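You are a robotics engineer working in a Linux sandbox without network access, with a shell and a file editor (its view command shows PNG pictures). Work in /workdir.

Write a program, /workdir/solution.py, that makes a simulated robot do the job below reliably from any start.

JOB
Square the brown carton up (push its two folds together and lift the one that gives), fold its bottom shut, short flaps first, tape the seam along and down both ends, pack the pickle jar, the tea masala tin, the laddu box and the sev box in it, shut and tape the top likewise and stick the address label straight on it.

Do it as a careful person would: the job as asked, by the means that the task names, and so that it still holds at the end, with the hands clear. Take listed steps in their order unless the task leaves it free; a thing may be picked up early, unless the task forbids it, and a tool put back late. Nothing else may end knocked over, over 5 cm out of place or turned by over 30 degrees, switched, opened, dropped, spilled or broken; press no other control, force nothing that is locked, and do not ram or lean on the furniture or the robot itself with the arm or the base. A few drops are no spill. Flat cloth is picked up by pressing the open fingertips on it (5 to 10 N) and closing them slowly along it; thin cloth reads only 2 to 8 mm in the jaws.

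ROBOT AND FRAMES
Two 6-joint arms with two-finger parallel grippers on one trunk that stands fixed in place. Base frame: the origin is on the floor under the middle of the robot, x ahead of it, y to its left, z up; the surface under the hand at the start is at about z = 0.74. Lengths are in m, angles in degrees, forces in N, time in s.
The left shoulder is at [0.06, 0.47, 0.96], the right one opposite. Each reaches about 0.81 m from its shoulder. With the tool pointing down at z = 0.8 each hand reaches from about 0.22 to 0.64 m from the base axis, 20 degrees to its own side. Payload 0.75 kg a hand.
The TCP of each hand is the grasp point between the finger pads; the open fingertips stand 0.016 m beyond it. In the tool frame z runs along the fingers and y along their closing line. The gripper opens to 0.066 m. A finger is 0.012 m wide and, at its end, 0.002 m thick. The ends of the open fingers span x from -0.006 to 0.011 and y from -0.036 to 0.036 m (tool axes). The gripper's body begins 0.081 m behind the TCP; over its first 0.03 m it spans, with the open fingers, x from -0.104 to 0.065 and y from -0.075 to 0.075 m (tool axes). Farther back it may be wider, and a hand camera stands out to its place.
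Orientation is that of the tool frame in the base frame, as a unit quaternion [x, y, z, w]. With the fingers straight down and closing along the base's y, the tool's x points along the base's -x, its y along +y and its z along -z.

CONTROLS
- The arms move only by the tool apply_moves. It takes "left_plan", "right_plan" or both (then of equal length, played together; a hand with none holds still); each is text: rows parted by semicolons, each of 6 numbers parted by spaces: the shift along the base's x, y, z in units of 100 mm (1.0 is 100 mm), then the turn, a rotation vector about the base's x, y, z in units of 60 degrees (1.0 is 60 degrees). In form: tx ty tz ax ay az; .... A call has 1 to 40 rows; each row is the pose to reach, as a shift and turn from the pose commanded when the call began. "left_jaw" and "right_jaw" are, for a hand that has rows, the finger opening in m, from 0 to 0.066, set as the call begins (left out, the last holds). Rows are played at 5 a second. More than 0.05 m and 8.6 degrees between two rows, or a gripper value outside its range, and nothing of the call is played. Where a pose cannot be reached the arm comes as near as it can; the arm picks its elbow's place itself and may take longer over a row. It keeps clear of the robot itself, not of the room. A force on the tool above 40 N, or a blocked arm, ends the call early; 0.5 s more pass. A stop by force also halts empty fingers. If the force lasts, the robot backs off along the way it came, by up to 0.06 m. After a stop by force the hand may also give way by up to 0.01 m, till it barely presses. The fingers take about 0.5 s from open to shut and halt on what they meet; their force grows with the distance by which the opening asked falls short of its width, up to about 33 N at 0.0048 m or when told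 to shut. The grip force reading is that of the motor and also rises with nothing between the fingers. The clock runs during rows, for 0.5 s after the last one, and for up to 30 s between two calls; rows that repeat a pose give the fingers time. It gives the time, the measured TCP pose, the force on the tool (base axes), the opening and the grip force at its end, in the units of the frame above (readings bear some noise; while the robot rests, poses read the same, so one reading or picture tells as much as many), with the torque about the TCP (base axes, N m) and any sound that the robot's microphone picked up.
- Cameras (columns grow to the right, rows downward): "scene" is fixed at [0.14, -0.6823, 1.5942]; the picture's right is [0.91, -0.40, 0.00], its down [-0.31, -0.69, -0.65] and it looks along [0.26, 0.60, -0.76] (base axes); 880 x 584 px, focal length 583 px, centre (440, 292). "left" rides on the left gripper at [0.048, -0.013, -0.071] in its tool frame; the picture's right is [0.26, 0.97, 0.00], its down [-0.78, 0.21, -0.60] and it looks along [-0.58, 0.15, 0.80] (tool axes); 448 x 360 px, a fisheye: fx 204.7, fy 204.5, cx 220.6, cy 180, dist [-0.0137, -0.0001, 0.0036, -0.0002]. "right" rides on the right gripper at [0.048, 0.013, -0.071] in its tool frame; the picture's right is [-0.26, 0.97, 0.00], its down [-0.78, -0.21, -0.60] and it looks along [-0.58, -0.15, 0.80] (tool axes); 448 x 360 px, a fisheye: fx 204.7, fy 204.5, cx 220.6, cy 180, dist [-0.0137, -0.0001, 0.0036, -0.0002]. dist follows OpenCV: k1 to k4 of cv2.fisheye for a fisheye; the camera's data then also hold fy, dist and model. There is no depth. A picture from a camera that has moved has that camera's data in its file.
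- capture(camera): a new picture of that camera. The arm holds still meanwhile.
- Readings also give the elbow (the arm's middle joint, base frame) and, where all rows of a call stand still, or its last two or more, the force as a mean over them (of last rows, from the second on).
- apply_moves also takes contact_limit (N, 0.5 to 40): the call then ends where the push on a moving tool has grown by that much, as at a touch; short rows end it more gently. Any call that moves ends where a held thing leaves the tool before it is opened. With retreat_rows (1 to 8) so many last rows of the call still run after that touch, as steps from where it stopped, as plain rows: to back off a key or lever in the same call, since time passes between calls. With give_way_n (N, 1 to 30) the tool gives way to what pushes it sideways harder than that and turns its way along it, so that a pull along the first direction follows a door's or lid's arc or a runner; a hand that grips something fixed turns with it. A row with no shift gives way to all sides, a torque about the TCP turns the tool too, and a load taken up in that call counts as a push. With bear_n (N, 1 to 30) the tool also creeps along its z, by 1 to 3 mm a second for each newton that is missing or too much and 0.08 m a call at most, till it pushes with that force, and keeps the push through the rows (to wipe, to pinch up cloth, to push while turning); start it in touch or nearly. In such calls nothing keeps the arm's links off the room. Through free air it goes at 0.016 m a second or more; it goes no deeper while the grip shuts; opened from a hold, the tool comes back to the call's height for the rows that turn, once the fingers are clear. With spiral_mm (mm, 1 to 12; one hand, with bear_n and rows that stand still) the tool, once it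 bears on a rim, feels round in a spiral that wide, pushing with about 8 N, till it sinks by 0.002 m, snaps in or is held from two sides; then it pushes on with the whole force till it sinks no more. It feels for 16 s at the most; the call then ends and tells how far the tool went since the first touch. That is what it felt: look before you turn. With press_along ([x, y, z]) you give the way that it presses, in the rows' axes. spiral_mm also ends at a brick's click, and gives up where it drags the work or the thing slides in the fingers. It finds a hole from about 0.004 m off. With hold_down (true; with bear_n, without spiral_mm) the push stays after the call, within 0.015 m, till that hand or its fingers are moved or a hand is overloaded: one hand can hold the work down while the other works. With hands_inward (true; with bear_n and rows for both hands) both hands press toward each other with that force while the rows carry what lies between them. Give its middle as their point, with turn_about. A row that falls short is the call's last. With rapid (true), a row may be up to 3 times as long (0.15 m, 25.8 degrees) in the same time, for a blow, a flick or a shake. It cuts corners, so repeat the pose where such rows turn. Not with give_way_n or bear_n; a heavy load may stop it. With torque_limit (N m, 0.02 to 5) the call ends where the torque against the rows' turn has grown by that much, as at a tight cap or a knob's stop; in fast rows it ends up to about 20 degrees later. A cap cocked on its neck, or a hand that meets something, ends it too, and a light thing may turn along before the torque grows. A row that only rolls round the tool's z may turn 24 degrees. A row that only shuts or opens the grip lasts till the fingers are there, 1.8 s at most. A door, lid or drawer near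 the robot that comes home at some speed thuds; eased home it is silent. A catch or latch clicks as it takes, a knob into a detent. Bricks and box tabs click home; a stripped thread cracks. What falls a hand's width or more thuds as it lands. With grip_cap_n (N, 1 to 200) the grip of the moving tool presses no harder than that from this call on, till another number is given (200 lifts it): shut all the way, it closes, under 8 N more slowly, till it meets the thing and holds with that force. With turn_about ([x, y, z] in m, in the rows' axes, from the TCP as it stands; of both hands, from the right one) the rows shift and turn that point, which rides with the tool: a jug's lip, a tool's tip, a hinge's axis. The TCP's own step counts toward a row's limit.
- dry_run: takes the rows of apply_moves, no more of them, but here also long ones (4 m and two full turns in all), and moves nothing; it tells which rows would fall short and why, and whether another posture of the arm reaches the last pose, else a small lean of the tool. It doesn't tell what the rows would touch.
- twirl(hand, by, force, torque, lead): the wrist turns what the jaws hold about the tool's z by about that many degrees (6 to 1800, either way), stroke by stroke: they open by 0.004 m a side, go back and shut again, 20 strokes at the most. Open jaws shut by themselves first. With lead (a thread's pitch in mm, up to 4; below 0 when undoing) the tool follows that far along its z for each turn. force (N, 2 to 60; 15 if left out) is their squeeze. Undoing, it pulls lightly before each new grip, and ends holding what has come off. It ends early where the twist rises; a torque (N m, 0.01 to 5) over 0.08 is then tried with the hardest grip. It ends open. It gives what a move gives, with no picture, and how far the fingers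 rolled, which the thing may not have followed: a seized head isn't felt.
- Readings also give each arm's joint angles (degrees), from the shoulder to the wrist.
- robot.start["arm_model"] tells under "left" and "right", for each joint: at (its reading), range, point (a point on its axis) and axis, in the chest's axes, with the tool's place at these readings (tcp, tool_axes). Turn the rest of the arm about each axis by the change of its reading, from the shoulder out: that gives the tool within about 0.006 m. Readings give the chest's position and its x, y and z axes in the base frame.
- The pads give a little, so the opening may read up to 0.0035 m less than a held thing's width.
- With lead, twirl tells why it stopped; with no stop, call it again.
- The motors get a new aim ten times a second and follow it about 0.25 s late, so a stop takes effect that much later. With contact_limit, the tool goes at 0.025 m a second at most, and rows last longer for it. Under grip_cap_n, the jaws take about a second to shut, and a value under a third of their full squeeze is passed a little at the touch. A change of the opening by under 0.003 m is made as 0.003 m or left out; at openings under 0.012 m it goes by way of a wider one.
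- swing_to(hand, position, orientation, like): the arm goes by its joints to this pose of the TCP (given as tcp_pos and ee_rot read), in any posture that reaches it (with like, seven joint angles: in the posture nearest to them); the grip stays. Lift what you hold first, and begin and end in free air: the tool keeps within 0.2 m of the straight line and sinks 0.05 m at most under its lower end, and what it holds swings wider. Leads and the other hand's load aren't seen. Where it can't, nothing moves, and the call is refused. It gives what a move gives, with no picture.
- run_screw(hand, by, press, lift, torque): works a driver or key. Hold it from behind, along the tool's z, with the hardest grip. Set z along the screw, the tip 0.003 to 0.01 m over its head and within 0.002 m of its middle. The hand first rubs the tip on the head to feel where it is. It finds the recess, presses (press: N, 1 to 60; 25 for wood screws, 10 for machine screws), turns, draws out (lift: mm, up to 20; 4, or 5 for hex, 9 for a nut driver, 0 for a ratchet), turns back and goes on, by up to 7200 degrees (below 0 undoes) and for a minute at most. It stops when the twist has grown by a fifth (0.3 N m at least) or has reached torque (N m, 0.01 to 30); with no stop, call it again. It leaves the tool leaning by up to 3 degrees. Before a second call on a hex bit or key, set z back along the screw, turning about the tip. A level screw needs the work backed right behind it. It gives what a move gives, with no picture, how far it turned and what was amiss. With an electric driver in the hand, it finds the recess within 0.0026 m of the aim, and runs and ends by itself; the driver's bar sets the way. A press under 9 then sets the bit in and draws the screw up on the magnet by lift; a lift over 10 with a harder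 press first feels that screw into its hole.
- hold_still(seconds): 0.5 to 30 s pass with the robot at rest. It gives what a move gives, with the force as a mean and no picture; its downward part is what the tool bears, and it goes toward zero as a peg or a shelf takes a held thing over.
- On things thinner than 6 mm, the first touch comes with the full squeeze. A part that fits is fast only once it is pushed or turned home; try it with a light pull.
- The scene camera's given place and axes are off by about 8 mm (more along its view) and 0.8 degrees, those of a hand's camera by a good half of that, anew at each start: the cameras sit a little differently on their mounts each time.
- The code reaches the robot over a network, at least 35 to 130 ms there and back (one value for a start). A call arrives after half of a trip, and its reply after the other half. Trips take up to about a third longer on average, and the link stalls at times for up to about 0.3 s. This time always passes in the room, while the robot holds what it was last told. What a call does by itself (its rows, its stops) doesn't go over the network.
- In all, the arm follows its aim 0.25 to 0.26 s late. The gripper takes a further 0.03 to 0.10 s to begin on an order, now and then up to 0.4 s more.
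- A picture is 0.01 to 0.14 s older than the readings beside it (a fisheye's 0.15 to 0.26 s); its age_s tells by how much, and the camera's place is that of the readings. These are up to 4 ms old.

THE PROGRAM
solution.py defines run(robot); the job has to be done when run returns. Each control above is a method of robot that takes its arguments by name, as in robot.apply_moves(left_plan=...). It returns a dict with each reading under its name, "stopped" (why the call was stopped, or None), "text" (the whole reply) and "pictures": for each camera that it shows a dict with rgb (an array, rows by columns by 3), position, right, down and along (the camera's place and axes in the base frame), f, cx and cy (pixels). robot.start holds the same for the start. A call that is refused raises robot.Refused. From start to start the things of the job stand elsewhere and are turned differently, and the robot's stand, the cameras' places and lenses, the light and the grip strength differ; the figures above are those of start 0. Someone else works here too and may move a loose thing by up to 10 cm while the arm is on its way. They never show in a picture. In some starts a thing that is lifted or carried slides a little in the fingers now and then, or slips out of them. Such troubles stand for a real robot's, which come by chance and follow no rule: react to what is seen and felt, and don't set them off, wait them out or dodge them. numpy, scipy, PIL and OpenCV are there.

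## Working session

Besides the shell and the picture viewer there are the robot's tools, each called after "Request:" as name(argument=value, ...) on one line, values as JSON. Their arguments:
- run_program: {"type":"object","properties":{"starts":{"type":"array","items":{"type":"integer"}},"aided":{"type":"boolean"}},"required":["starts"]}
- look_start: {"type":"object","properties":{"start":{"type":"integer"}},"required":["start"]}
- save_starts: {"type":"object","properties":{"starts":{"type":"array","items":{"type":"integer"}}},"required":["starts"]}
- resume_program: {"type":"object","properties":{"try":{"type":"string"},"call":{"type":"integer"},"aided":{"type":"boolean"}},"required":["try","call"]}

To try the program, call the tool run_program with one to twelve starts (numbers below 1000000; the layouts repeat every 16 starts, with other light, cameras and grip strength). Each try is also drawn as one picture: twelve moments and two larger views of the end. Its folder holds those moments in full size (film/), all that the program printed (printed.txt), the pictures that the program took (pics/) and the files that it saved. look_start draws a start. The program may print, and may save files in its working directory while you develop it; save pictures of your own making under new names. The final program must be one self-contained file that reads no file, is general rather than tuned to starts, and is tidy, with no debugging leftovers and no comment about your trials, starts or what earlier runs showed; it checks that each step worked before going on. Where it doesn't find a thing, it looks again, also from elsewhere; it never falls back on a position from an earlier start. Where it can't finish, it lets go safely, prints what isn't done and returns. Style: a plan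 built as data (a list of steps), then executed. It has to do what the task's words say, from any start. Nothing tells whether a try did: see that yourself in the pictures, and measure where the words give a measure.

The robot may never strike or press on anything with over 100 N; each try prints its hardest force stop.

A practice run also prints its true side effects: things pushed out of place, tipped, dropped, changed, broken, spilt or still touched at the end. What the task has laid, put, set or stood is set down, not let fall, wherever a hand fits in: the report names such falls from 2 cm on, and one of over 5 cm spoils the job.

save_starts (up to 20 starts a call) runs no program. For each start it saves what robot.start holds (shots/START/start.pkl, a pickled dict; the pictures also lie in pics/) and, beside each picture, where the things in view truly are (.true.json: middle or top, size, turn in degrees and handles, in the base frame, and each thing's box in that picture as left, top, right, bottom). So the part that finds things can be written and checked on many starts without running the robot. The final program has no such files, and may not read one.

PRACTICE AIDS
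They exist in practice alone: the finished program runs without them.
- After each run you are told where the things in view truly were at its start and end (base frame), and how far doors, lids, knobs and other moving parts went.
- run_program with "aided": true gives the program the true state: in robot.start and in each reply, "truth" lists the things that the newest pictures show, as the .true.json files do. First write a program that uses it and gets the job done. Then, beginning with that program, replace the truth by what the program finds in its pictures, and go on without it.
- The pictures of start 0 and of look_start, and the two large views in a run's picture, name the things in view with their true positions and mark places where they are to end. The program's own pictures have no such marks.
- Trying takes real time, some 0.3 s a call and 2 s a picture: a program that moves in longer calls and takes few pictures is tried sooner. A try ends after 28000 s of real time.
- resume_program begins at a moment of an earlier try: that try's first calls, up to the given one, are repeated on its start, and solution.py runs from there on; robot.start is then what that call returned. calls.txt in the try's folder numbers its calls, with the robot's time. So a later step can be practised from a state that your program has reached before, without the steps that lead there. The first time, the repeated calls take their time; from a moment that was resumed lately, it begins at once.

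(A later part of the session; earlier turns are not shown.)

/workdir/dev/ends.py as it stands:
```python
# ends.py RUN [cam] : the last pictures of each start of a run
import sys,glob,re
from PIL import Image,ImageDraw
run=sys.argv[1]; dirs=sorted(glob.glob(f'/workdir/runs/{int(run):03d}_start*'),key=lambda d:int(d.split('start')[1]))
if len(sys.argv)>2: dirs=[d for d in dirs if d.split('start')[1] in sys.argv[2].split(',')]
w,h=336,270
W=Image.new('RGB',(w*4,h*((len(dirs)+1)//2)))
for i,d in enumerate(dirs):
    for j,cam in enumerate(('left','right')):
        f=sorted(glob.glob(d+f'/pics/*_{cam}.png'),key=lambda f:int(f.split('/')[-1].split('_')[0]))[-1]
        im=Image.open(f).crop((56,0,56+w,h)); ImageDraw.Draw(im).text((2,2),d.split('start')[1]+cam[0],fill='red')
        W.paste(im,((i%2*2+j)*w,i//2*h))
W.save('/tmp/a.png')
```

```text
truly, at the start (base frame, m): brown carton middle [0.376, 0.048, 0.742], turned -65.0 degrees; pickle jar middle [0.431, 0.287, 0.78], turned 123.0 degrees; brown carton inside top [0.338, 0.03, 0.813], turned -65.0 degrees; tea masala tin middle [0.391, 0.375, 0.779], turned 109.0 degrees; laddu box middle [0.525, 0.331, 0.764], turned 118.0 degrees; sev box middle [0.484, 0.418, 0.766], turned 118.0 degrees; address label middle [0.332, -0.454, 0.815], turned -100.0 degrees; brown carton back bottom flap middle [0.361, -0.114, 0.751], turned to 0.0 degrees (shut 90.0, open 0.0); brown carton back wall middle [0.436, -0.078, 0.751], turned to 178.0 degrees (shut 90.0, open 0.0); brown carton front bottom flap middle [0.3, 0.012, 0.742], turned to 0.0 degrees (shut 90.0, open 0.0); brown carton right bottom flap middle [0.379, -0.144, 0.744], turned to -0.0 degrees (shut 90.0, open 0.0); brown carton left bottom flap middle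 [0.289, 0.046, 0.748], turned to 0.0 degrees (shut 90.0, open 0.0); brown carton left wall middle [0.361, 0.08, 0.748], turned to 2.0 degrees (shut 90.0, open 0.0); brown carton back top flap middle [0.512, -0.042, 0.751], turned to 0.0 degrees (shut 90.0, open 0.0); brown carton front top flap middle [0.452, 0.084, 0.742], turned to 0.0 degrees (shut 90.0, open 0.0); brown carton left top flap middle [0.433, 0.114, 0.748], turned to 0.0 degrees (shut 90.0, open 0.0)
truly, at the end (base frame, m): brown carton middle [0.401, -0.074, 0.79], turned -36.0 degrees; address label middle [0.349, -0.148, 0.84], turned 54.0 degrees; label feeder middle [0.357, -0.458, 0.777], turned -100.0 degrees; red tape gun middle [0.426, -0.301, 0.769], turned -13.0 degrees; yellow tray middle [0.461, 0.354, 0.746], turned 115.0 degrees; brown carton back top flap middle [0.338, -0.161, 0.838], turned to 90.2 degrees (shut 90.0, open 0.0); brown carton right top flap middle [0.416, -0.174, 0.834], turned to 89.9 degrees (shut 90.0, open 0.0); brown carton back wall middle [0.316, -0.19, 0.79], turned to 90.1 degrees (shut 90.0, open 0.0); brown carton right wall middle [0.445, -0.195, 0.79], turned to 89.9 degrees (shut 90.0, open 0.0); brown carton front top flap middle [0.38, -0.103, 0.838], turned to 90.2 degrees (shut 90.0, open 0.0); brown carton left top flap middle [0.302, -0.09, 0.834], turned to 89.9 degrees (shut 90.0, open 0.0); folded yellow t-shirt middle [0.433, -0.759, 0.77], turned -89.0 degrees; brown carton left wall middle [0.273, -0.069, 0.79], turned to 89.9 degrees (shut 90.0, open 0.0); folded yellow t-shirt middle [0.437, -0.755, 0.75], turned -91.0 degrees
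truly, parts that move: brown carton back bottom flap turns from 90 (shut) to 0 (open) degrees: 0 at the start, -1.3 to 90.3 on the way, 90 at the end; brown carton back wall turns from 90 (shut) to 0 (open) degrees: 178 at the start, 46.7 to 178 on the way, 90.1 at the end; brown carton front bottom flap turns from 90 (shut) to 0 (open) degrees: 0 at the start, -1.3 to 90.3 on the way, 90 at the end; brown carton right bottom flap turns from 90 (shut) to 0 (open) degrees: -0 at the start, -1.7 to 126.9 on the way, 89.7 at the end; brown carton left bottom flap turns from 90 (shut) to 0 (open) degrees: 0 at the start, -4.1 to 127.2 on the way, 89.7 at the end; brown carton left wall turns from 90 (shut) to 0 (open) degrees: 2 at the start, 2 to 133.3 on the way, 89.9 at the end; brown carton back top flap turns from 90 (shut) to 0 (open) degrees: 0 at the start, -78.2 to 90.3 on the way, 90.2 at the end; brown carton front top flap turns from 90 (shut) to 0 (open) degrees: 0 at the start, -84.5 to 90.3 on the way, 90.2 at the end

start 209: the program ran to its end; ended at 1226 s after 511 calls; force stops 0; side effects: none; picture: runs/093_start209/film.png
truly, at the start (base frame, m): brown carton middle [0.427, 0.05, 0.742], turned -91.0 degrees; pickle jar middle [0.53, 0.464, 0.78], turned -54.0 degrees; brown carton inside top [0.384, 0.051, 0.813], turned -91.0 degrees; tea masala tin middle [0.576, 0.379, 0.779], turned -68.0 degrees; laddu box middle [0.44, 0.415, 0.764], turned -59.0 degrees; sev box middle [0.486, 0.33, 0.766], turned -59.0 degrees; address label middle [0.382, -0.46, 0.815], turned -82.0 degrees; brown carton back bottom flap middle [0.34, -0.088, 0.751], turned to 0.0 degrees (shut 90.0, open 0.0); brown carton front bottom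 flap middle [0.343, 0.052, 0.742], turned to 0.0 degrees (shut 90.0, open 0.0); brown carton left bottom flap middle [0.347, 0.087, 0.748], turned to 0.0 degrees (shut 90.0, open 0.0); brown carton back wall middle [0.424, -0.09, 0.751], turned to 178.0 degrees (shut 90.0, open 0.0); brown carton left wall middle [0.427, 0.085, 0.748], turned to 2.0 degrees (shut 90.0, open 0.0); brown carton back top flap middle [0.508, -0.091, 0.751], turned to 0.0 degrees (shut 90.0, open 0.0); brown carton front top flap middle [0.51, 0.049, 0.742], turned to 0.0 degrees (shut 90.0, open 0.0); brown carton left top flap middle [0.507, 0.084, 0.748], turned to 0.0 degrees (shut 90.0, open 0.0); red tape gun middle [0.446, -0.28, 0.769], turned -7.0 degrees
truly, at the end (base frame, m): brown carton middle [0.419, -0.051, 0.79], turned -36.0 degrees; address label middle [0.39, -0.087, 0.84], turned -123.0 degrees; label feeder middle [0.392, -0.457, 0.777], turned -79.0 degrees; red tape gun middle [0.447, -0.276, 0.769], turned -8.0 degrees; yellow tray middle [0.505, 0.395, 0.746], turned -62.0 degrees; brown carton back top flap middle [0.356, -0.139, 0.838], turned to 89.7 degrees (shut 90.0, open 0.0); brown carton back wall middle [0.336, -0.168, 0.79], turned to 90.5 degrees (shut 90.0, open 0.0); brown carton right wall middle [0.464, -0.172, 0.79], turned to 89.5 degrees (shut 90.0, open 0.0); brown carton front top flap middle [0.398, -0.08, 0.838], turned to 90.3 degrees (shut 90.0, open 0.0); brown carton left top flap middle [0.319, -0.068, 0.834], turned to 89.9 degrees (shut 90.0, open 0.0); folded yellow t-shirt middle [0.483, -0.759, 0.77], turned -89.0 degrees
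truly, parts that move: brown carton back bottom flap turns from 90 (shut) to 0 (open) degrees: 0 at the start, -2.6 to 90.3 on the way, 90 at the end; brown carton front bottom flap turns from 90 (shut) to 0 (open) degrees: 0 at the start, -2.7 to 90.3 on the way, 90 at the end; brown carton left bottom flap turns from 90 (shut) to 0 (open) degrees: 0 at the start, -0.2 to 131.5 on the way, 89.7 at the end; brown carton back wall turns from 90 (shut) to 0 (open) degrees: 178 at the start, 45 to 178 on the way, 90.5 at the end; brown carton left wall turns from 90 (shut) to 0 (open) degrees: 2 at the start, 2 to 135 on the way, 89.5 at the end; brown carton back top flap turns from 90 (shut) to 0 (open) degrees: 0 at the start, -81 to 90.3 on the way, 89.7 at the end; brown carton front top flap turns from 90 (shut) to 0 (open) degrees: 0 at the start, -79.6 to 90.3 on the way, 90.3 at the end; brown carton left top flap turns from 90 (shut) to 0 (open) degrees: 0 at the start, -82.5 to 101 on the way, 89.9 at the end

start 214: the program ran to its end; ended at 1468 s after 638 calls; force stops 0; side effects: none; picture: runs/093_start214/film.png
truly, at the start (base frame, m): brown carton middle [0.459, 0.052, 0.742], turned -99.0 degrees; pickle jar middle [0.489, 0.381, 0.78], turned 59.0 degrees; brown carton inside top [0.417, 0.058, 0.813], turned -99.0 degrees; tea masala tin middle [0.549, 0.456, 0.779], turned 45.0 degrees; laddu box middle [0.57, 0.317, 0.764], turned 54.0 degrees; sev box middle [0.63, 0.392, 0.766], turned 54.0 degrees; address label middle [0.452, -0.461, 0.815], turned -85.0 degrees; brown carton back bottom flap middle [0.355, -0.074, 0.751], turned to 0.0 degrees (shut 90.0, open 0.0); brown carton back wall middle [0.438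, -0.086, 0.751], turned to 178.0 degrees (shut 90.0, open 0.0); brown carton front bottom flap middle [0.376, 0.064, 0.742], turned to 0.0 degrees (shut 90.0, open 0.0); brown carton left bottom flap middle [0.385, 0.099, 0.748], turned to 0.0 degrees (shut 90.0, open 0.0); brown carton left wall middle [0.464, 0.087, 0.748], turned to 2.0 degrees (shut 90.0, open 0.0); brown carton back top flap middle [0.521, -0.099, 0.751], turned to 0.0 degrees (shut 90.0, open 0.0); brown carton front top flap middle [0.542, 0.039, 0.742], turned to 0.0 degrees (shut 90.0, open 0.0); brown carton left top flap middle [0.543, 0.075, 0.748], turned to 0.0 degrees (shut 90.0, open 0.0); red tape gun middle [0.498, -0.28, 0.769], turned -3.0 degrees
truly, at the end (base frame, m): brown carton middle [0.483, -0.025, 0.79], turned -25.0 degrees; address label middle [0.443, -0.113, 0.841], turned 67.0 degrees; label feeder middle [0.478, -0.459, 0.777], turned -85.0 degrees; red tape gun middle [0.5, -0.277, 0.769], turned -4.0 degrees; brown carton back wall middle [0.424, -0.156, 0.79], turned to 90.3 degrees (shut 90.0, open 0.0); brown carton back top flap middle [0.439, -0.123, 0.839], turned to 89.2 degrees (shut 90.0, open 0.0); brown carton right top flap middle [0.518, -0.12, 0.834], turned to 89.9 degrees (shut 90.0, open 0.0); yellow tray middle [0.579, 0.375, 0.746], turned 47.0 degrees; brown carton left top flap middle [0.389, -0.06, 0.834], turned to 89.9 degrees (shut 90.0, open 0.0); brown carton front top flap middle [0.468, -0.057, 0.838], turned to 90.2 degrees (shut 90.0, open 0.0); brown carton left wall middle [0.356, -0.046, 0.79], turned to 89.7 degrees (shut 90.0, open 0.0)
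truly, parts that move: brown carton back bottom flap turns from 90 (shut) to 0 (open) degrees: 0 at the start, 0 to 90.3 on the way, 90 at the end; brown carton back wall turns from 90 (shut) to 0 (open) degrees: 178 at the start, 45 to 178 on the way, 90.3 at the end; brown carton front bottom flap turns from 90 (shut) to 0 (open) degrees: 0 at the start, -0.2 to 90.2 on the way, 90 at the end; brown carton left bottom flap turns from 90 (shut) to 0 (open) degrees: 0 at the start, -1.6 to 122.8 on the way, 89.7 at the end; brown carton left wall turns from 90 (shut) to 0 (open) degrees: 2 at the start, 2 to 135 on the way, 89.7 at the end; brown carton back top flap turns from 90 (shut) to 0 (open) degrees: 0 at the start, -89.6 to 90.3 on the way, 89.2 at the end; brown carton front top flap turns from 90 (shut) to 0 (open) degrees: 0 at the start, -82.7 to 90.3 on the way, 90.2 at the end; brown carton left top flap turns from 90 (shut) to 0 (open) degrees: 0 at the start, -84.5 to 101 on the way, 89.9 at the end
```

```bash
cd /workdir; cp -r src old/src_093; dev/fails 93 2>&1 | cut -c1-220 | head -120; for d in runs/093_*; do echo $d; cat $d/printed.txt | tail -3 | cut -c1-200; done
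```

```text
# 093_start202 646 == END [463] sim 1124 real 2280
2   [73] heard thud
7   [131] stopped: stopped in row 8 (right hand): the force on the tool passed its limit at 46 N (the readings are from after the stop); the commanded pose is now the mea
7 !! [131] attempt 0 a move was stopped in row 8 (right hand): the force on the tool passed its limit at 46 N (the readings are from after the stop)) [(fold_long_flaps, 1
26 !! [447] attempt 0 "the label isnt on the carton") [(stick_label, 2527)]
# 093_start205 619 == END [442] sim 1049 real 2284
2   [77] heard thud
# 093_start207 597 == END [428] sim 1043 real 2283
# 093_start208 627 == END [444] sim 1057 real 2214
26 !! [428] attempt 0 "the label isnt on the carton") [(stick_label, 2527)]
# 093_start209 703 == END [511] sim 1226 real 2575
24 !! [410] attempt 0 the tape has gaps) [(tape_seam, 2278)]
# 093_start211 703 == END [505] sim 1226 real 2510
24 !! [380] attempt 0 the tape has gaps) [(tape_seam, 2278)]
24 !! [428] attempt 1 the tape has gaps) [(tape_seam, 2278)]
# 093_start212 700 == END [511] sim 1258 real 2510
15   [296] stopped: stopped in row 5 (left hand): the held thing left the tool; the commanded pose is now the measured one
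15 !! [296] attempt 0 Slipped(a move was stopped in row 5 (left hand): the held thing left the tool) [(pack, 2379 _spied, 2844 move, 435 _play, 649)]
16   [329] stopped: stopped in row 6 (left hand): the held thing left the tool; the commanded pose is now the measured one
16 !! [329] attempt 0 Slipped(a move was stopped in row 6 (left hand): the held thing left the tool) [(pack, 2379 _spied, 2844 move, 435 _play, 649)]
# 093_start213 683 == END [495] sim 1209 real 2420
26   [442] stopped: stopped in row 6 (right hand): the held thing left the tool; the commanded pose is now the measured one
26 !! [442] attempt 0 Slipped(a move was stopped in row 6 (right hand): the held thing left the tool) [(stick_label, 2523 take_label, 2466 _spied, 2844 move, 435 _play, 6
26 !! [457] attempt 1 "the address label isnt where it was") [(stick_label, 2523 take_label, 2461 confirm, 1306)]
# 093_start214 863 == END [638] sim 1468 real 2712
2 !! [60] attempt 0 the fold did not give) [(square_up, 1661 open_flat, 1616 lift, 1600)]
2   [97] heard thud
16 !! [342] attempt 0 there is no free way for the left arm) [(pack, 2380 travel, 540)]
16 !! [364] attempt 1 there is no free way for the left arm) [(pack, 2380 travel, 540)]
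16 !! [386] attempt 2 there is no free way for the left arm) [(pack, 2380 travel, 540)]
16 !! [407] attempt 3 the sev box was missed) [(pack, 2376)]
24 !! [539] attempt 0 the tape has gaps) [(tape_seam, 2278)]
# 093_start217 604 == END [430] sim 1011 real 2158
# 093_start219 596 == END [420] sim 1044 real 2201
# 093_start74 612 == END [437] sim 1045 real 2158
13 !! [230] attempt 0 "the pickle jar isnt where it was") [(pack, 2370 confirm, 1306)]
runs/093_start202
runs/093_start205
runs/093_start207
runs/093_start208
runs/093_start209
runs/093_start211
runs/093_start212
runs/093_start213
runs/093_start214
runs/093_start217
runs/093_start219
runs/093_start74
```

```bash
cd /workdir; python3 dev/ends.py 93; python3 -c "
from PIL import Image; print(Image.open('/tmp/a.png').size)"
```

```text
(1344, 1620)
```

View /tmp/a.png

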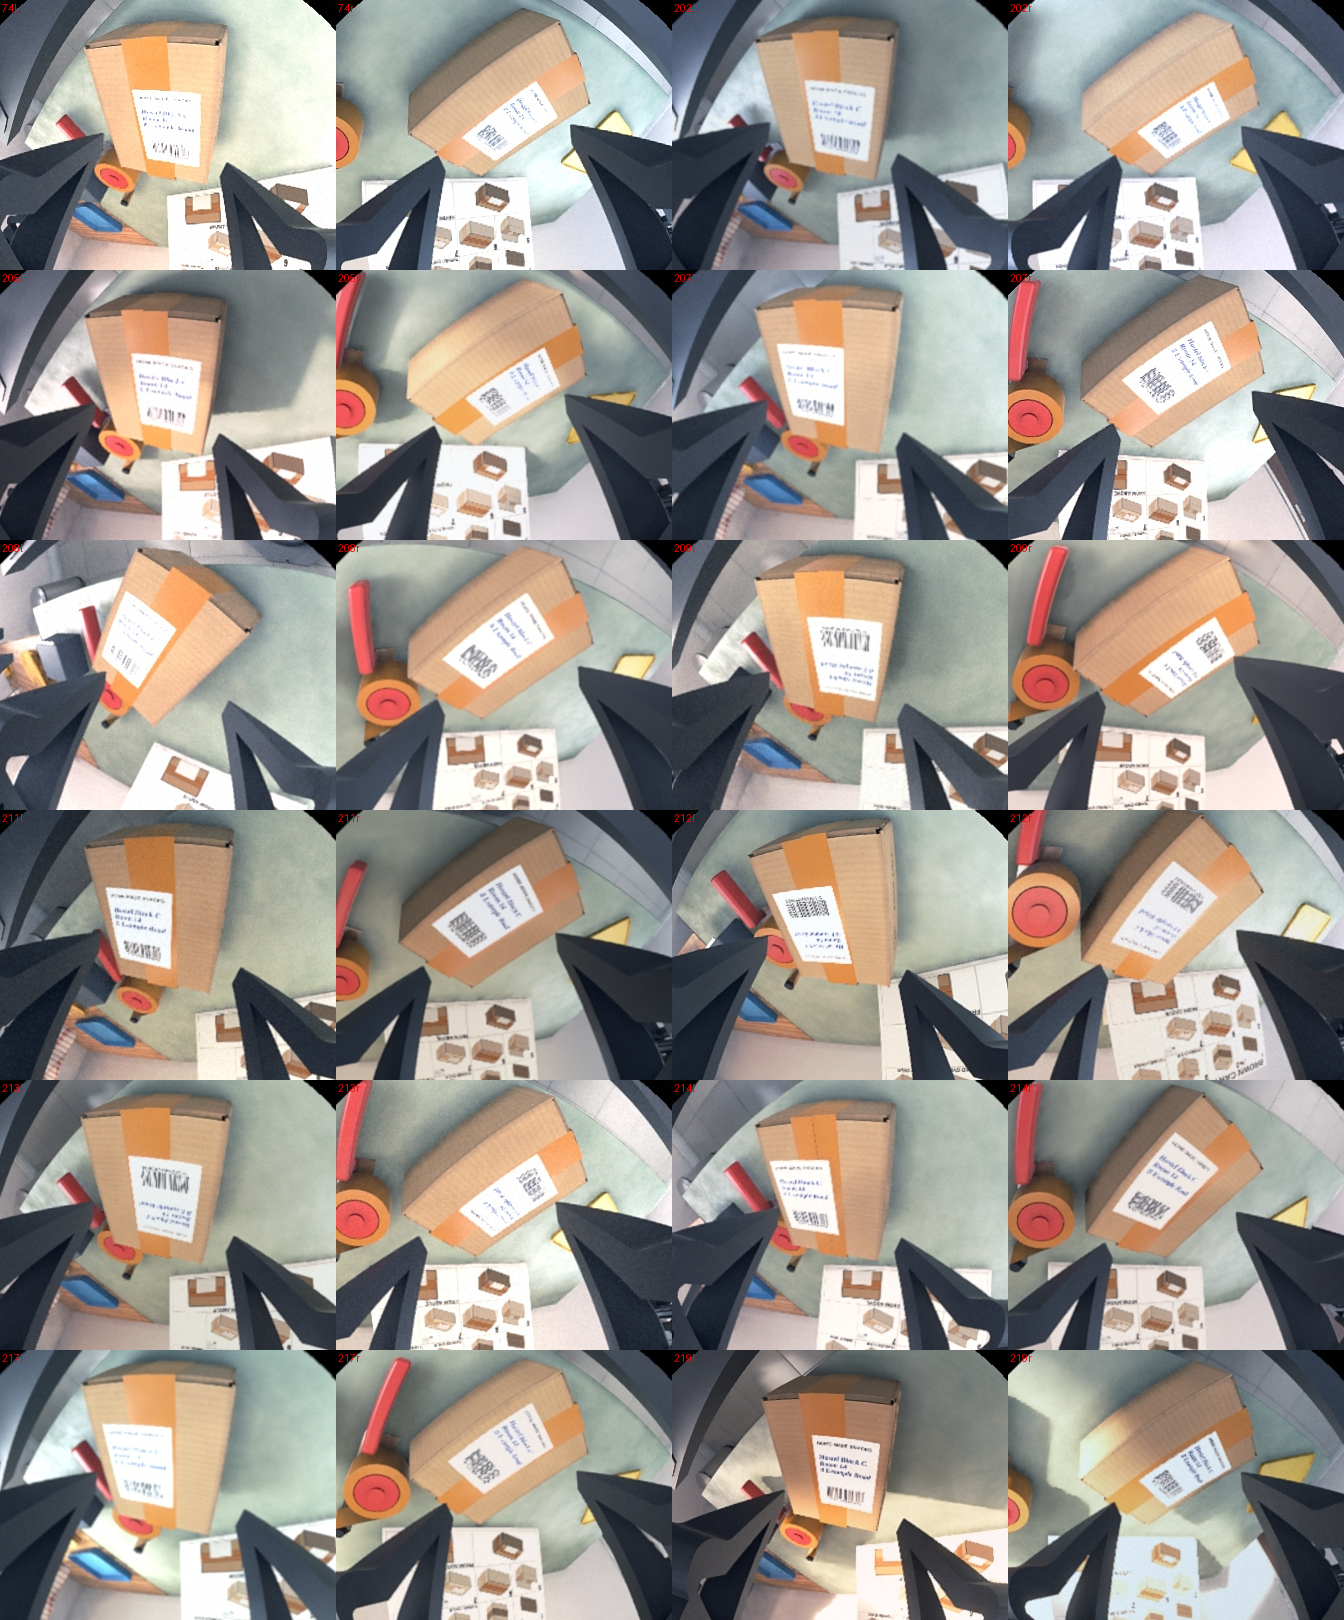

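```bash
cd /workdir; awk '/== 16 /,/== 17 /' runs/093_start214/log.txt | grep -v -E "vantage" | cut -c1-260 | head -90
```

```text
== 16 pack the sev box [334] sim 736 real 1518
   mv 335 ('l', [-5, 0, -6, 0, 0, 0], [1, 0, 0])
  find [336] sev box [646. 372.] 53.5 q0.93 0.2s err [ 16. -20.] -0.5
  choose pack left -0.001 (0, -10, 180) <2 L1@1 ball38 near flap>
   mv 337 ('l', [1, -1, 1, -1, 2, -1], [-6, 1, 1])
  find [338] sev box [648. 371.] 52.9 q0.87 0.1s err [ 18. -21.] -1.1
   mv 339 ('l', [-2, 0, -1, 0, 0, 0], [1, 0, 1])
   mv 340 ('l', [2, 0, 2, 0, 0, 0], [-5, 1, 0])
   mv 341 ('l', [1, 0, 0, 0, 0, 0], [-4, 2, 2])
   mv 342 ('l', [2, -1, 2, 0, 0, 0], [-1, 0, -4])
!! [342] attempt 0 Failure('there is no free way for the left arm') [('pack', 2380), ('travel', 540)]
  (again)
   mv 344 ('r', [0, 0, 0, 0, 0, 0], [-1, 0, 0])
   mv 345 ('l', [-1, 1, -4, 0, 0, 0], [4, -1, -2]) ('r', [5, 2, 2, 0, -1, 0], [0, -1, -2])
   mv 346 ('l', [0, 1, -2, 0, 0, 0], [-6, 2, -1])
   mv 347 ('l', [-4, -2, -3, 0, 0, 0], [1, 0, 1])
   mv 348 ('l', [2, 2, 3, 0, 0, 0], [-6, 1, 2])
   mv 349 ('l', [4, 2, 4, 0, -1, 0], [-3, 1, 1])
   mv 350 ('l', [5, 3, 7, 0, 0, 0], [-1, 0, -2])
   mv 351 ('l', [3, -5, 8, 1, -1, 0], [3, 0, 0])
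   mv 352 ('r', [3, 4, -2, 0, 1, 0], [0, 0, 2])
   mv 353 ('l', [-3, 0, -5, 1, 1, 0], [-2, 2, 0]) ('r', [-2, -2, -5, 0, 0, 0], [-2, -3, -1])
  track [355] (381 3 -90.2 th91.1 n-42 f-48 l-45 r-45 R0) q0.76 11.0s true (375 15 -89.0 th90.4 n-42 f-44 l-46 r-47 R0)
   mv 356 ('r', [1, -2, 4, 0, -1, 0], [3, 0, 0])
   mv 357 ('l', [-2, 1, -6, 1, 1, 0], [-4, 0, 0])
  find [358] sev box [647. 375.] 53.7 q1.00 1.1s err [ 17. -19.] -0.3
  choose pack left -0.001 (0, -10, 180) <2 L1@1 ball38 near flap>
   mv 359 ('l', [0, -1, -3, -1, 2, -1], [-7, 1, 0])
  find [360] sev box [648. 374.] 53.1 q0.98 0.4s err [ 18. -20.] -0.9
   mv 361 ('l', [-2, 0, -3, 0, 0, 0], [2, 0, 1])
   mv 362 ('l', [-1, 0, 0, 0, 0, 0], [3, 2, 1])
   mv 363 ('l', [0, 0, 0, 0, 0, 0], [3, 0, 7])
   mv 364 ('l', [3, -3, 6, 0, 0, 0], [-1, -1, -2])
!! [364] attempt 1 Failure('there is no free way for the left arm') [('pack', 2380), ('travel', 540)]
  (again)
   mv 366 ('r', [0, 0, 0, 0, 0, 0], [1, 1, -1])
   mv 367 ('l', [1, 2, -1, 0, 0, 0], [7, -1, -1]) ('r', [3, 1, 1, 0, 0, 0], [0, 0, -3])
   mv 368 ('l', [-1, 1, -3, 0, 0, 0], [-6, 0, -1])
   mv 369 ('l', [-3, -1, -4, 0, 0, 0], [2, 0, 0])
   mv 370 ('l', [-2, 1, 1, 0, 0, 0], [-4, 1, 3])
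   mv 371 ('l', [-2, 1, -3, 0, 0, 0], [-3, 0, 0])
   mv 372 ('l', [6, 3, 9, 0, -1, 0], [-1, 0, -1])
   mv 373 ('l', [-1, -6, 5, 0, -1, 0], [3, 0, 1])
   mv 374 ('r', [-1, 3, -3, 0, 0, 0], [0, 1, 2])
   mv 375 ('l', [1, 0, -6, 1, 1, 0], [-2, 2, -1]) ('r', [0, 4, -4, 0, 0, 0], [-2, -4, 0])
  track [377] (381 4 -90.1 th89.7 n-42 f-48 l-45 r-45 R0) q0.79 3.8s true (375 15 -89.0 th90.4 n-42 f-44 l-46 r-47 R0)
   mv 378 ('r', [3, -1, 8, 0, -1, 0], [4, 1, 1])
   mv 379 ('l', [-5, 2, -5, 1, 1, 0], [-7, 0, 0])
  find [380] sev box [646. 374.] 53.5 q1.00 0.2s err [ 18. -20.] -0.5
  choose pack left -0.001 (0, -10, 180) <2 L1@1 ball38 near flap>
   mv 381 ('l', [4, -1, 0, -1, 1, -1], [-7, 1, 0])
  find [382] sev box [646. 373.] 52.9 q0.89 0.3s err [ 18. -21.] -1.1
   mv 383 ('l', [-5, 0, -3, 0, 1, 0], [2, 0, 1])
   mv 384 ('l', [3, -1, 3, 0, 0, 0], [-6, 0, 2])
   mv 385 ('l', [1, 0, 0, 0, 0, 0], [-4, 0, 1])
   mv 386 ('l', [1, 2, 3, 0, 0, 0], [0, 1, -3])
!! [386] attempt 2 Failure('there is no free way for the left arm') [('pack', 2380), ('travel', 540)]
  (again)
   mv 388 ('r', [0, 0, 0, 0, 0, 0], [1, 1, 0])
   mv 389 ('l', [-1, -1, -6, 0, 0, 0], [6, -2, 0]) ('r', [4, -1, 0, 0, 0, 0], [0, 1, -2])
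   mv 390 ('l', [0, 1, -2, 0, 0, 0], [-7, 0, 0])
   mv 391 ('l', [-3, -1, -1, 0, 0, 0], [2, 0, 0])
   mv 392 ('l', [0, 0, 4, 0, 0, -1], [-6, 1, 4])
   mv 393 ('l', [1, 0, 2, 0, -1, -1], [1, -1, 1])
   mv 394 ('l', [5, 3, 8, 0, -1, 0], [0, 0, -3])
   mv 395 ('l', [3, -3, 7, 1, -1, 0], [3, 0, 0])
   mv 396 ('r', [0, 2, -3, 0, 0, 0], [0, 0, 2])
   mv 397 ('l', [-2, 1, -7, 1, 1, 0], [0, 3, 0]) ('r', [-5, 2, -4, 0, 0, 0], [-2, -4, 0])
  track [399] (381 4 -90.1 th90.3 n-42 f-48 l-42 r-45 R0) q0.73 6.9s true (375 15 -89.0 th90.4 n-42 f-44 l-46 r-47 R0)
   mv 400 ('r', [4, 1, 5, 0, -1, 0], [4, 1, 1])
   mv 401 ('l', [-4, -1, -6, 1, 1, 0], [-7, -1, -1])
  find [402] sev box [642. 377.] 53.4 q0.91 0.7s err [ 17. -19.] -0.6
  choose pack left 0.0006 (180, 0, 180) <2 L0 joints [  9.  60.  29.  -0.  79. 153.]..[  9.  63.  37.  -0.  91. 153.]>
   mv 403 ('l', [-2, 1, -15, 2, 3, -1], [6, -1, 0])
  find [404] sev box [625. 383.] 52.6 q0.46 0.4s err [ -0. -13.] -1.4
   mv 405 ('l', [5, 0, 31, -1, -3, 0], [-4, 0, 0])
   mv 406 ('l', [-4, 0, -18, 1, 2, 0], [-7, 2, 2])
   mv 407 ('l', [3, 0, 1, 0, -1, 0], [-4, 1, 2])
!! [407] attempt 3 Failure('the sev box was missed') [('pack', 2376)]
  (again)
   mv 409 ('l', [0, 0, 0, 0, 0, 0], [-5, 1, 1]) ('r', [0, 0, 0, 0, 0, 0], [2, 0, 0])
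   mv 410 ('l', [2, -1, 4, 0, 0, 0], [-1, 0, -2]) ('r', [2, -2, 1, 0, 0, 0], [0, 0, -2])
   mv 411 ('l', [1, 1, 7, 0, 2, 1], [2, -1, 1])
   mv 412 ('r', [0, 3, -1, 0, 0, 0], [0, 0, 2])
   mv 413 ('l', [0, 0, -6, 1, 0, -1], [-2, 3, 0]) ('r', [-5, -3, -6, 0, 0, 0], [-2, -3, 0])
  track [415] (381 4 -90.1 th90.2 n-42 f-48 l-42 r-45 R0) q0.77 3.2s true (375 15 -89.0 th90.4 n-42 f-44 l-46 r-47 R0)
   mv 416 ('r', [4, 5, 4, 0, -1, 0], [3, 1, 0])
   mv 417 ('l', [-1, 2, -2, 0, 0, 0], [-6, 0, 0])
  find [418] sev box [680. 352.] 31.7 q0.97 0.5s err [ 20. -21.] -1.3
   mv 419 ('l', [0, -3, -1, 0, 0, -1], [-4, 1, 0])
```

```bash
cd /workdir; cat src/m_pack.py
```

```text
# ---------------------------------------------------------------- packing

# Where each of the goods stands in the carton, the level of the floor there, and how it leans to keep a finger off the wall.
BERTHS = {JAR: (-0.059, 0.034, -0.042, 0), TIN: (-0.058, -0.033, -0.042, 0),
          LADDU: (0.069, 0.0, -0.042, -12), SEV: (0.009, 0.0, -0.046, 0)}


def berth(carton, name, about_face=0):
    x, y, floor, lean = BERTHS[name]
    half = THINGS[name].parts[0].half
    return carton.pose @ Pose((x, y, floor + half[2] + half[0] * abs(cos_sin(lean)[1])), turn(Y, lean) @ turn(Z, about_face))


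def is_packed(job, name):
    return (np.abs(job.carton.pose.inv() @ job.places[name].p)[:2] < (LENGTH / 2, WIDTH / 2)).all()


def set_down(job, place):
    """Lowers what the left hand holds to a place, lets go of it and draws the hand out upward."""
    name, grip = job.held["left"]
    job.move(left=place.ahead(0.02) @ grip, speed=0.06)
    if job.pose("left").p[2] > (place @ grip).p[2] + 0.03:
        raise Failure(f"something is in the way of the {name}")
    job.note_thing(name, place)
    job.move(left=(place @ grip).shifted(-0.001 * Z), speed=0.04, rest=1, free=False)
    job.move(jaws={"left": 2 * THINGS[name].parts[0].half[0] + 0.007}, rest=3, grip_cap_n=200)
    job.note_let_go("left")
    clear = (place @ grip).ahead(-0.03)
    job.move(left=[clear, clear.shifted(0.11 * place.R[:, 2])], speed=0.08, rest=2)


def put_back(job):
    name, grip = job.held["left"]
    job.travel(left=(job.places[name] @ grip).shifted(0.09 * Z), speed=0.2, rest=2)
    set_down(job, job.places[name])


def pack(job, name):
    """Takes one of the goods by its top and sets it down in the carton."""
    body = THINGS[name].parts[0]
    keep_post(job)
    for walls in (("left", "right"), ("far", "near")):
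        if job.attempt > 1 and max(getattr(job.carton, wall) for wall in walls) > -28:
            spread_flaps(job, *walls)
    job.park("right")
    place = job.find(name)
    if is_packed(job, name):
        return

    def grip_at(pitch):
        return tool(vec(0, 0, body.half[2] - 0.014), turn(X, pitch) @ -Z, X).ahead(-0.016)

    def legs(hand, yaw, pitch, about_face):
        taken, packed = place @ Pose(R=turn(Z, yaw)) @ grip_at(pitch), berth(job.carton, name, about_face)
        return [Leg([taken.shifted(0.08 * Z), taken], 0.066, ignore=(name,)),
                Leg([packed.ahead(height) @ grip_at(pitch) for height in (0.13, 0)], 2 * body.half[0] + 0.007, WALLS + GOODS)]
    options = product(range(0, 360, 15) if body.rounding else (0, 180), range(-30, 31, 10), (0, 180))
    yaw, pitch, about_face = job.choose("left", options, legs, lambda yaw, pitch, about_face: 2e-4 * abs(pitch))
    grip = grip_at(pitch)
    taken = legs("left", yaw, pitch, about_face)[0].poses[-1]
    job.travel(left=taken.shifted(0.06 * Z), jaws={"left": 0.066}, rest=2)
    seen = job.confirm(name)
    taken = taken.shifted(seen.p - place.p) if body.rounding else seen @ place.inv() @ taken
    job.move(left=taken.shifted(0.025 * Z), speed=0.06, rest=1)
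    job.move(left=taken, speed=0.05, rest=1)
    job.move(jaws={"left": 0.0}, rest=6, free=False, grip_cap_n=20)
    if job.width("left") < 0.03:
        raise Failure(f"the {name} was missed")
    job.places[name] = taken @ grip.inv()
    job.note_held("left", name, grip, np.array([(0, y, 0, 0.036) for y in ((0,) if body.rounding else (-0.02, 0.02))]))
    job.move(left=taken.shifted(0.09 * Z), speed=0.08)
    job.travel(left=berth(job.carton, name, about_face).ahead(0.12) @ grip, speed=0.2, rest=2)
    job.confirm_carton("left")
    packed = berth(job.carton, name, about_face)
    job.move(left=packed.ahead(0.1) @ grip, speed=0.05, rest=1)
    set_down(job, packed)
    job.confirm_carton("left")


def check_packing(job):
    """Looks into the carton, and packs what isn't in it after all."""
    for _ in range(3):
        job.look()
        views = [job.peek("left", job.carton.pose.p, heading(job.carton.pose.p - shoulder("left")), 80, 0.25)]
        fits = {name: find_thing(views, name, berth(job.carton, name)) for name in GOODS}
        missing = [name for name, (_, quality) in fits.items() if quality < 0.4]
        if not missing:
            return [job.solids.pop(name, None) for name in GOODS]
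        for name in missing:
            pack(job, name)
    raise Failure("not all the goods are in the carton")


# ---------------------------------------------------------------- the label

LABEL_BALLS = np.array([(*(turn(Y, 43) @ vec(x, y, 0) - 0.057 * X), 0.02) for x in (0.04, 0.095) for y in (-0.02, 0.02)])
PULL = (vec(-0.043, 0, 0.026), vec(-0.033, 0, 0.075), vec(-0.033, 0, 0.135))


def label_grip(swing, dip, camera_up):
    """The tool's pose in the label's frame, with its pads on the end that stands out from the feeder."""
    R = turn(Y, dip)
    return tool(vec(-0.048, 0, 0), R @ turn(Z, swing) @ X, R @ Z * (swing if camera_up else -swing)).ahead(-0.016)


def label_spots(carton):
    """The places where the label lies straight on the carton's top."""
    return [carton.top @ Pose((0, across, BOARD / 2), turn(Z, about_face)) for across in (-0.02, 0.02) for about_face in (0, 180)]


def laying(spot, grip):
    """The way of the hand that lays the hanging label down, free end first, without dragging it."""
    return [spot @ grip.shifted(vec(0.1 - np.sqrt(0.01 - height ** 2), 0, height)) for height in (0.07, 0.06, 0.05, 0.04, 0.03, 0.024)]


def label_leg(spot, grip):
    """The hand's way as it lays the label and draws its fingers off the end."""
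    way = laying(spot, grip)
    return Leg([way[0], way[-1], way[-1].shifted(-0.05 * spot.R[:, 0])], 0.008, PANELS)


def pinning(spot, height, *form):
    """The pose of the left hand with its fingertips over the label's free end."""
    return tips_at(spot @ vec(0.04, 0, height), attitude(*form))


def pin_choice(job, spot):
    """The left hand's options for pinning the label at a spot, and the ways that they stand for."""
    forms = attitudes(job.carton.top.R[:, 1], (10, 25, 40), (-40, -20, 0, 20, 40), range(0, 360, 30))
    return forms, lambda hand, *form: [Leg([pinning(spot, height, *form) for height in (0.04, 0.004)], 0.0, PANELS)]


def rated_spots(job):
    """The places for the label, each with the room that the left hand lacks there."""
    return [(spot, AMPLE - job.ranked("left", *pin_choice(job, spot))[0][0]) for spot in label_spots(job.carton)]


def take_label(job):
    """Pulls the label off its feeder, with a grip from which it can be laid on the carton."""
    job.note_let_go("right")
    place = job.find(LABEL)

    def legs(hand, spot, lack, *form):
        grip = label_grip(*form)
        return [Leg([place @ grip.shifted(by) for by in (PULL[0], -0.035 * X, 0 * X)], 0.03, [LABEL]), label_leg(spot, grip)]

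    def cost(spot, lack, swing, dip, camera_up):
        return 0.7 * lack + 1e-4 * (abs(abs(swing) - 65) + abs(dip - 30)) + 0.008 * (not camera_up)
    forms = list(product([*range(-90, -39, 5), *range(40, 91, 5)], (25, 30, 38), (True, False)))
    *_, swing, dip, camera_up = job.choose("right", [spot + form for spot in rated_spots(job) for form in forms], legs, cost)
    grip = label_grip(swing, dip, camera_up)
    job.travel(right=place @ grip.shifted(vec(-0.035, 0, 0.015)), jaws={"right": 0.066}, rest=2)
    place = job.confirm(LABEL) if camera_up else place
    job.move(right=[place @ grip.shifted(-back * X) for back in (0.035, 0.017)], jaws={"right": 0.03}, speed=0.04, rest=1)
    job.move(right=place @ grip, speed=0.04, rest=1)
    job.move(jaws={"right": 0.0}, rest=4, free=False)
    job.note_held("right", LABEL, grip, LABEL_BALLS)
    job.move(right=[place @ grip.shifted(by) for by in PULL], speed=0.05)


def pin_label(job, spot, form):
    """Presses the left fingertips on the label, further and further till the carton holds them well back."""
    job.travel(left=pinning(spot, 0.04, *form), jaws={"left": 0.0}, rest=1)
    job.move(left=pinning(spot, 0.008, *form), speed=0.05, rest=1)
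    for height in (-0.005, -0.009, -0.013, -0.017):
        job.move(left=pinning(spot, height, *form), speed=0.03, rest=2, free=False)
        if job.pose("left").p[2] - job.goal("left").p[2] > 0.008:
            break


def lay_label(job):
    """Lays the label on the carton; the left hand pins it there while the right one lets go.

    The right jaws shut again afterwards, so that they hold the label anew if it has stayed on a finger."""
    grip = job.held["right"][1]
    job.note_held("right", LABEL, grip, LABEL_BALLS)
    spot, _ = job.choose("right", rated_spots(job), lambda hand, spot, lack: [label_leg(spot, grip)], lambda spot, lack: 0.7 * lack)
    way = laying(spot, grip)
    form = job.choose("left", *pin_choice(job, spot), beside=job.sweep("right", Leg(way[-1:], 0.008)))
    job.travel(right=way[0].shifted(0.03 * Z), rest=2)
    job.note_held("right", LABEL, grip, LABEL_BALLS[:0])
    job.move(right=way, speed=0.04, rest=1)
    pin_label(job, spot, form)
    loose = way[-1].shifted(0.003 * Z)
    job.move(right=loose, jaws={"right": 0.008}, rest=4, free=False)
    job.move(right=loose.shifted(-0.05 * spot.R[:, 0]), speed=0.03, free=False)
    job.back_off("right")
    job.move(left=[pinning(spot, height, *form) for height in (0.008, 0.04)], jaws={"right": 0.0})


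def label_on_feeder(job):
    target = job.places[LABEL] @ focus(LABEL)
    view = job.peek("right", target, heading(target - shoulder("right")), 75, 0.28)
    return find_thing([view], LABEL, job.places[LABEL])[1] > 0.5


def label_on_carton(job):
    """Where the last look shows the label on the carton's top, or None."""
    def pose(values):
        return job.carton.top @ flat_pose(*values, BOARD / 2)

    def build(values):
        return [THINGS[LABEL].parts[-1].placed(pose(values))]
    rough = max((climb(lambda values: overlap(job.views, build(values)), (0, across, 0), (0.01, 0.01, 8)) for across in (-0.02, 0.02)),
                key=lambda result: result[1])[0]
    values, quality = fit_edges(job.views, build, rough, vec(0.005, 0.005, 4))
    LOG('  label', values, round(quality, 2))
    return pose(values) if quality > 0.35 and (np.abs(values[:2]) < (0.07, 0.05)).all() else None


def stick_label(job):
    if label_on_carton(job) is None:
        job.park("left")
        if not job.holds(LABEL) or label_on_feeder(job):
            take_label(job)
        lay_label(job)
        job.look()
    if label_on_carton(job) is None:
        raise Failure("the label isn't on the carton")
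    job.note_let_go("right")


def smooth_label(job):
    """Presses the label on from end to end, with a fingertip near each of its long edges."""
    spot = label_on_carton(job) or label_spots(job.carton)[0]

    def dabs(heights, *form):
        return [tips_at(spot @ vec(x, 0, z), attitude(*form)) for x in np.linspace(0.048, -0.048, 5) for z in heights]
    choice = (attitudes(spot.R[:, 0], range(-40, 41, 10), [0], (0, 180)), lambda hand, *form: [Leg(dabs([0.003], *form), 0.054, PANELS)],
              lambda azimuth, lean, *_: 1e-4 * abs(lean))
    hand = max(HANDS, key=lambda hand: job.ranked(hand, *choice)[0][0])
    job.park(other(hand))
    way = dabs((0.012, -0.008, 0.012), *job.choose(hand, *choice))
    job.travel(**{hand: way[0].shifted(0.02 * Z)}, jaws={hand: 0.054})
    job.move(**{hand: way + [way[-1].shifted(0.03 * Z)]}, speed=0.04)
    job.look()
    spot = label_on_carton(job)
    if spot is None or abs(wrap(heading(spot.R[:, 0]) - job.carton.yaw, 180)) > 8:
        raise Failure("the label doesn't lie straight on the carton")
```

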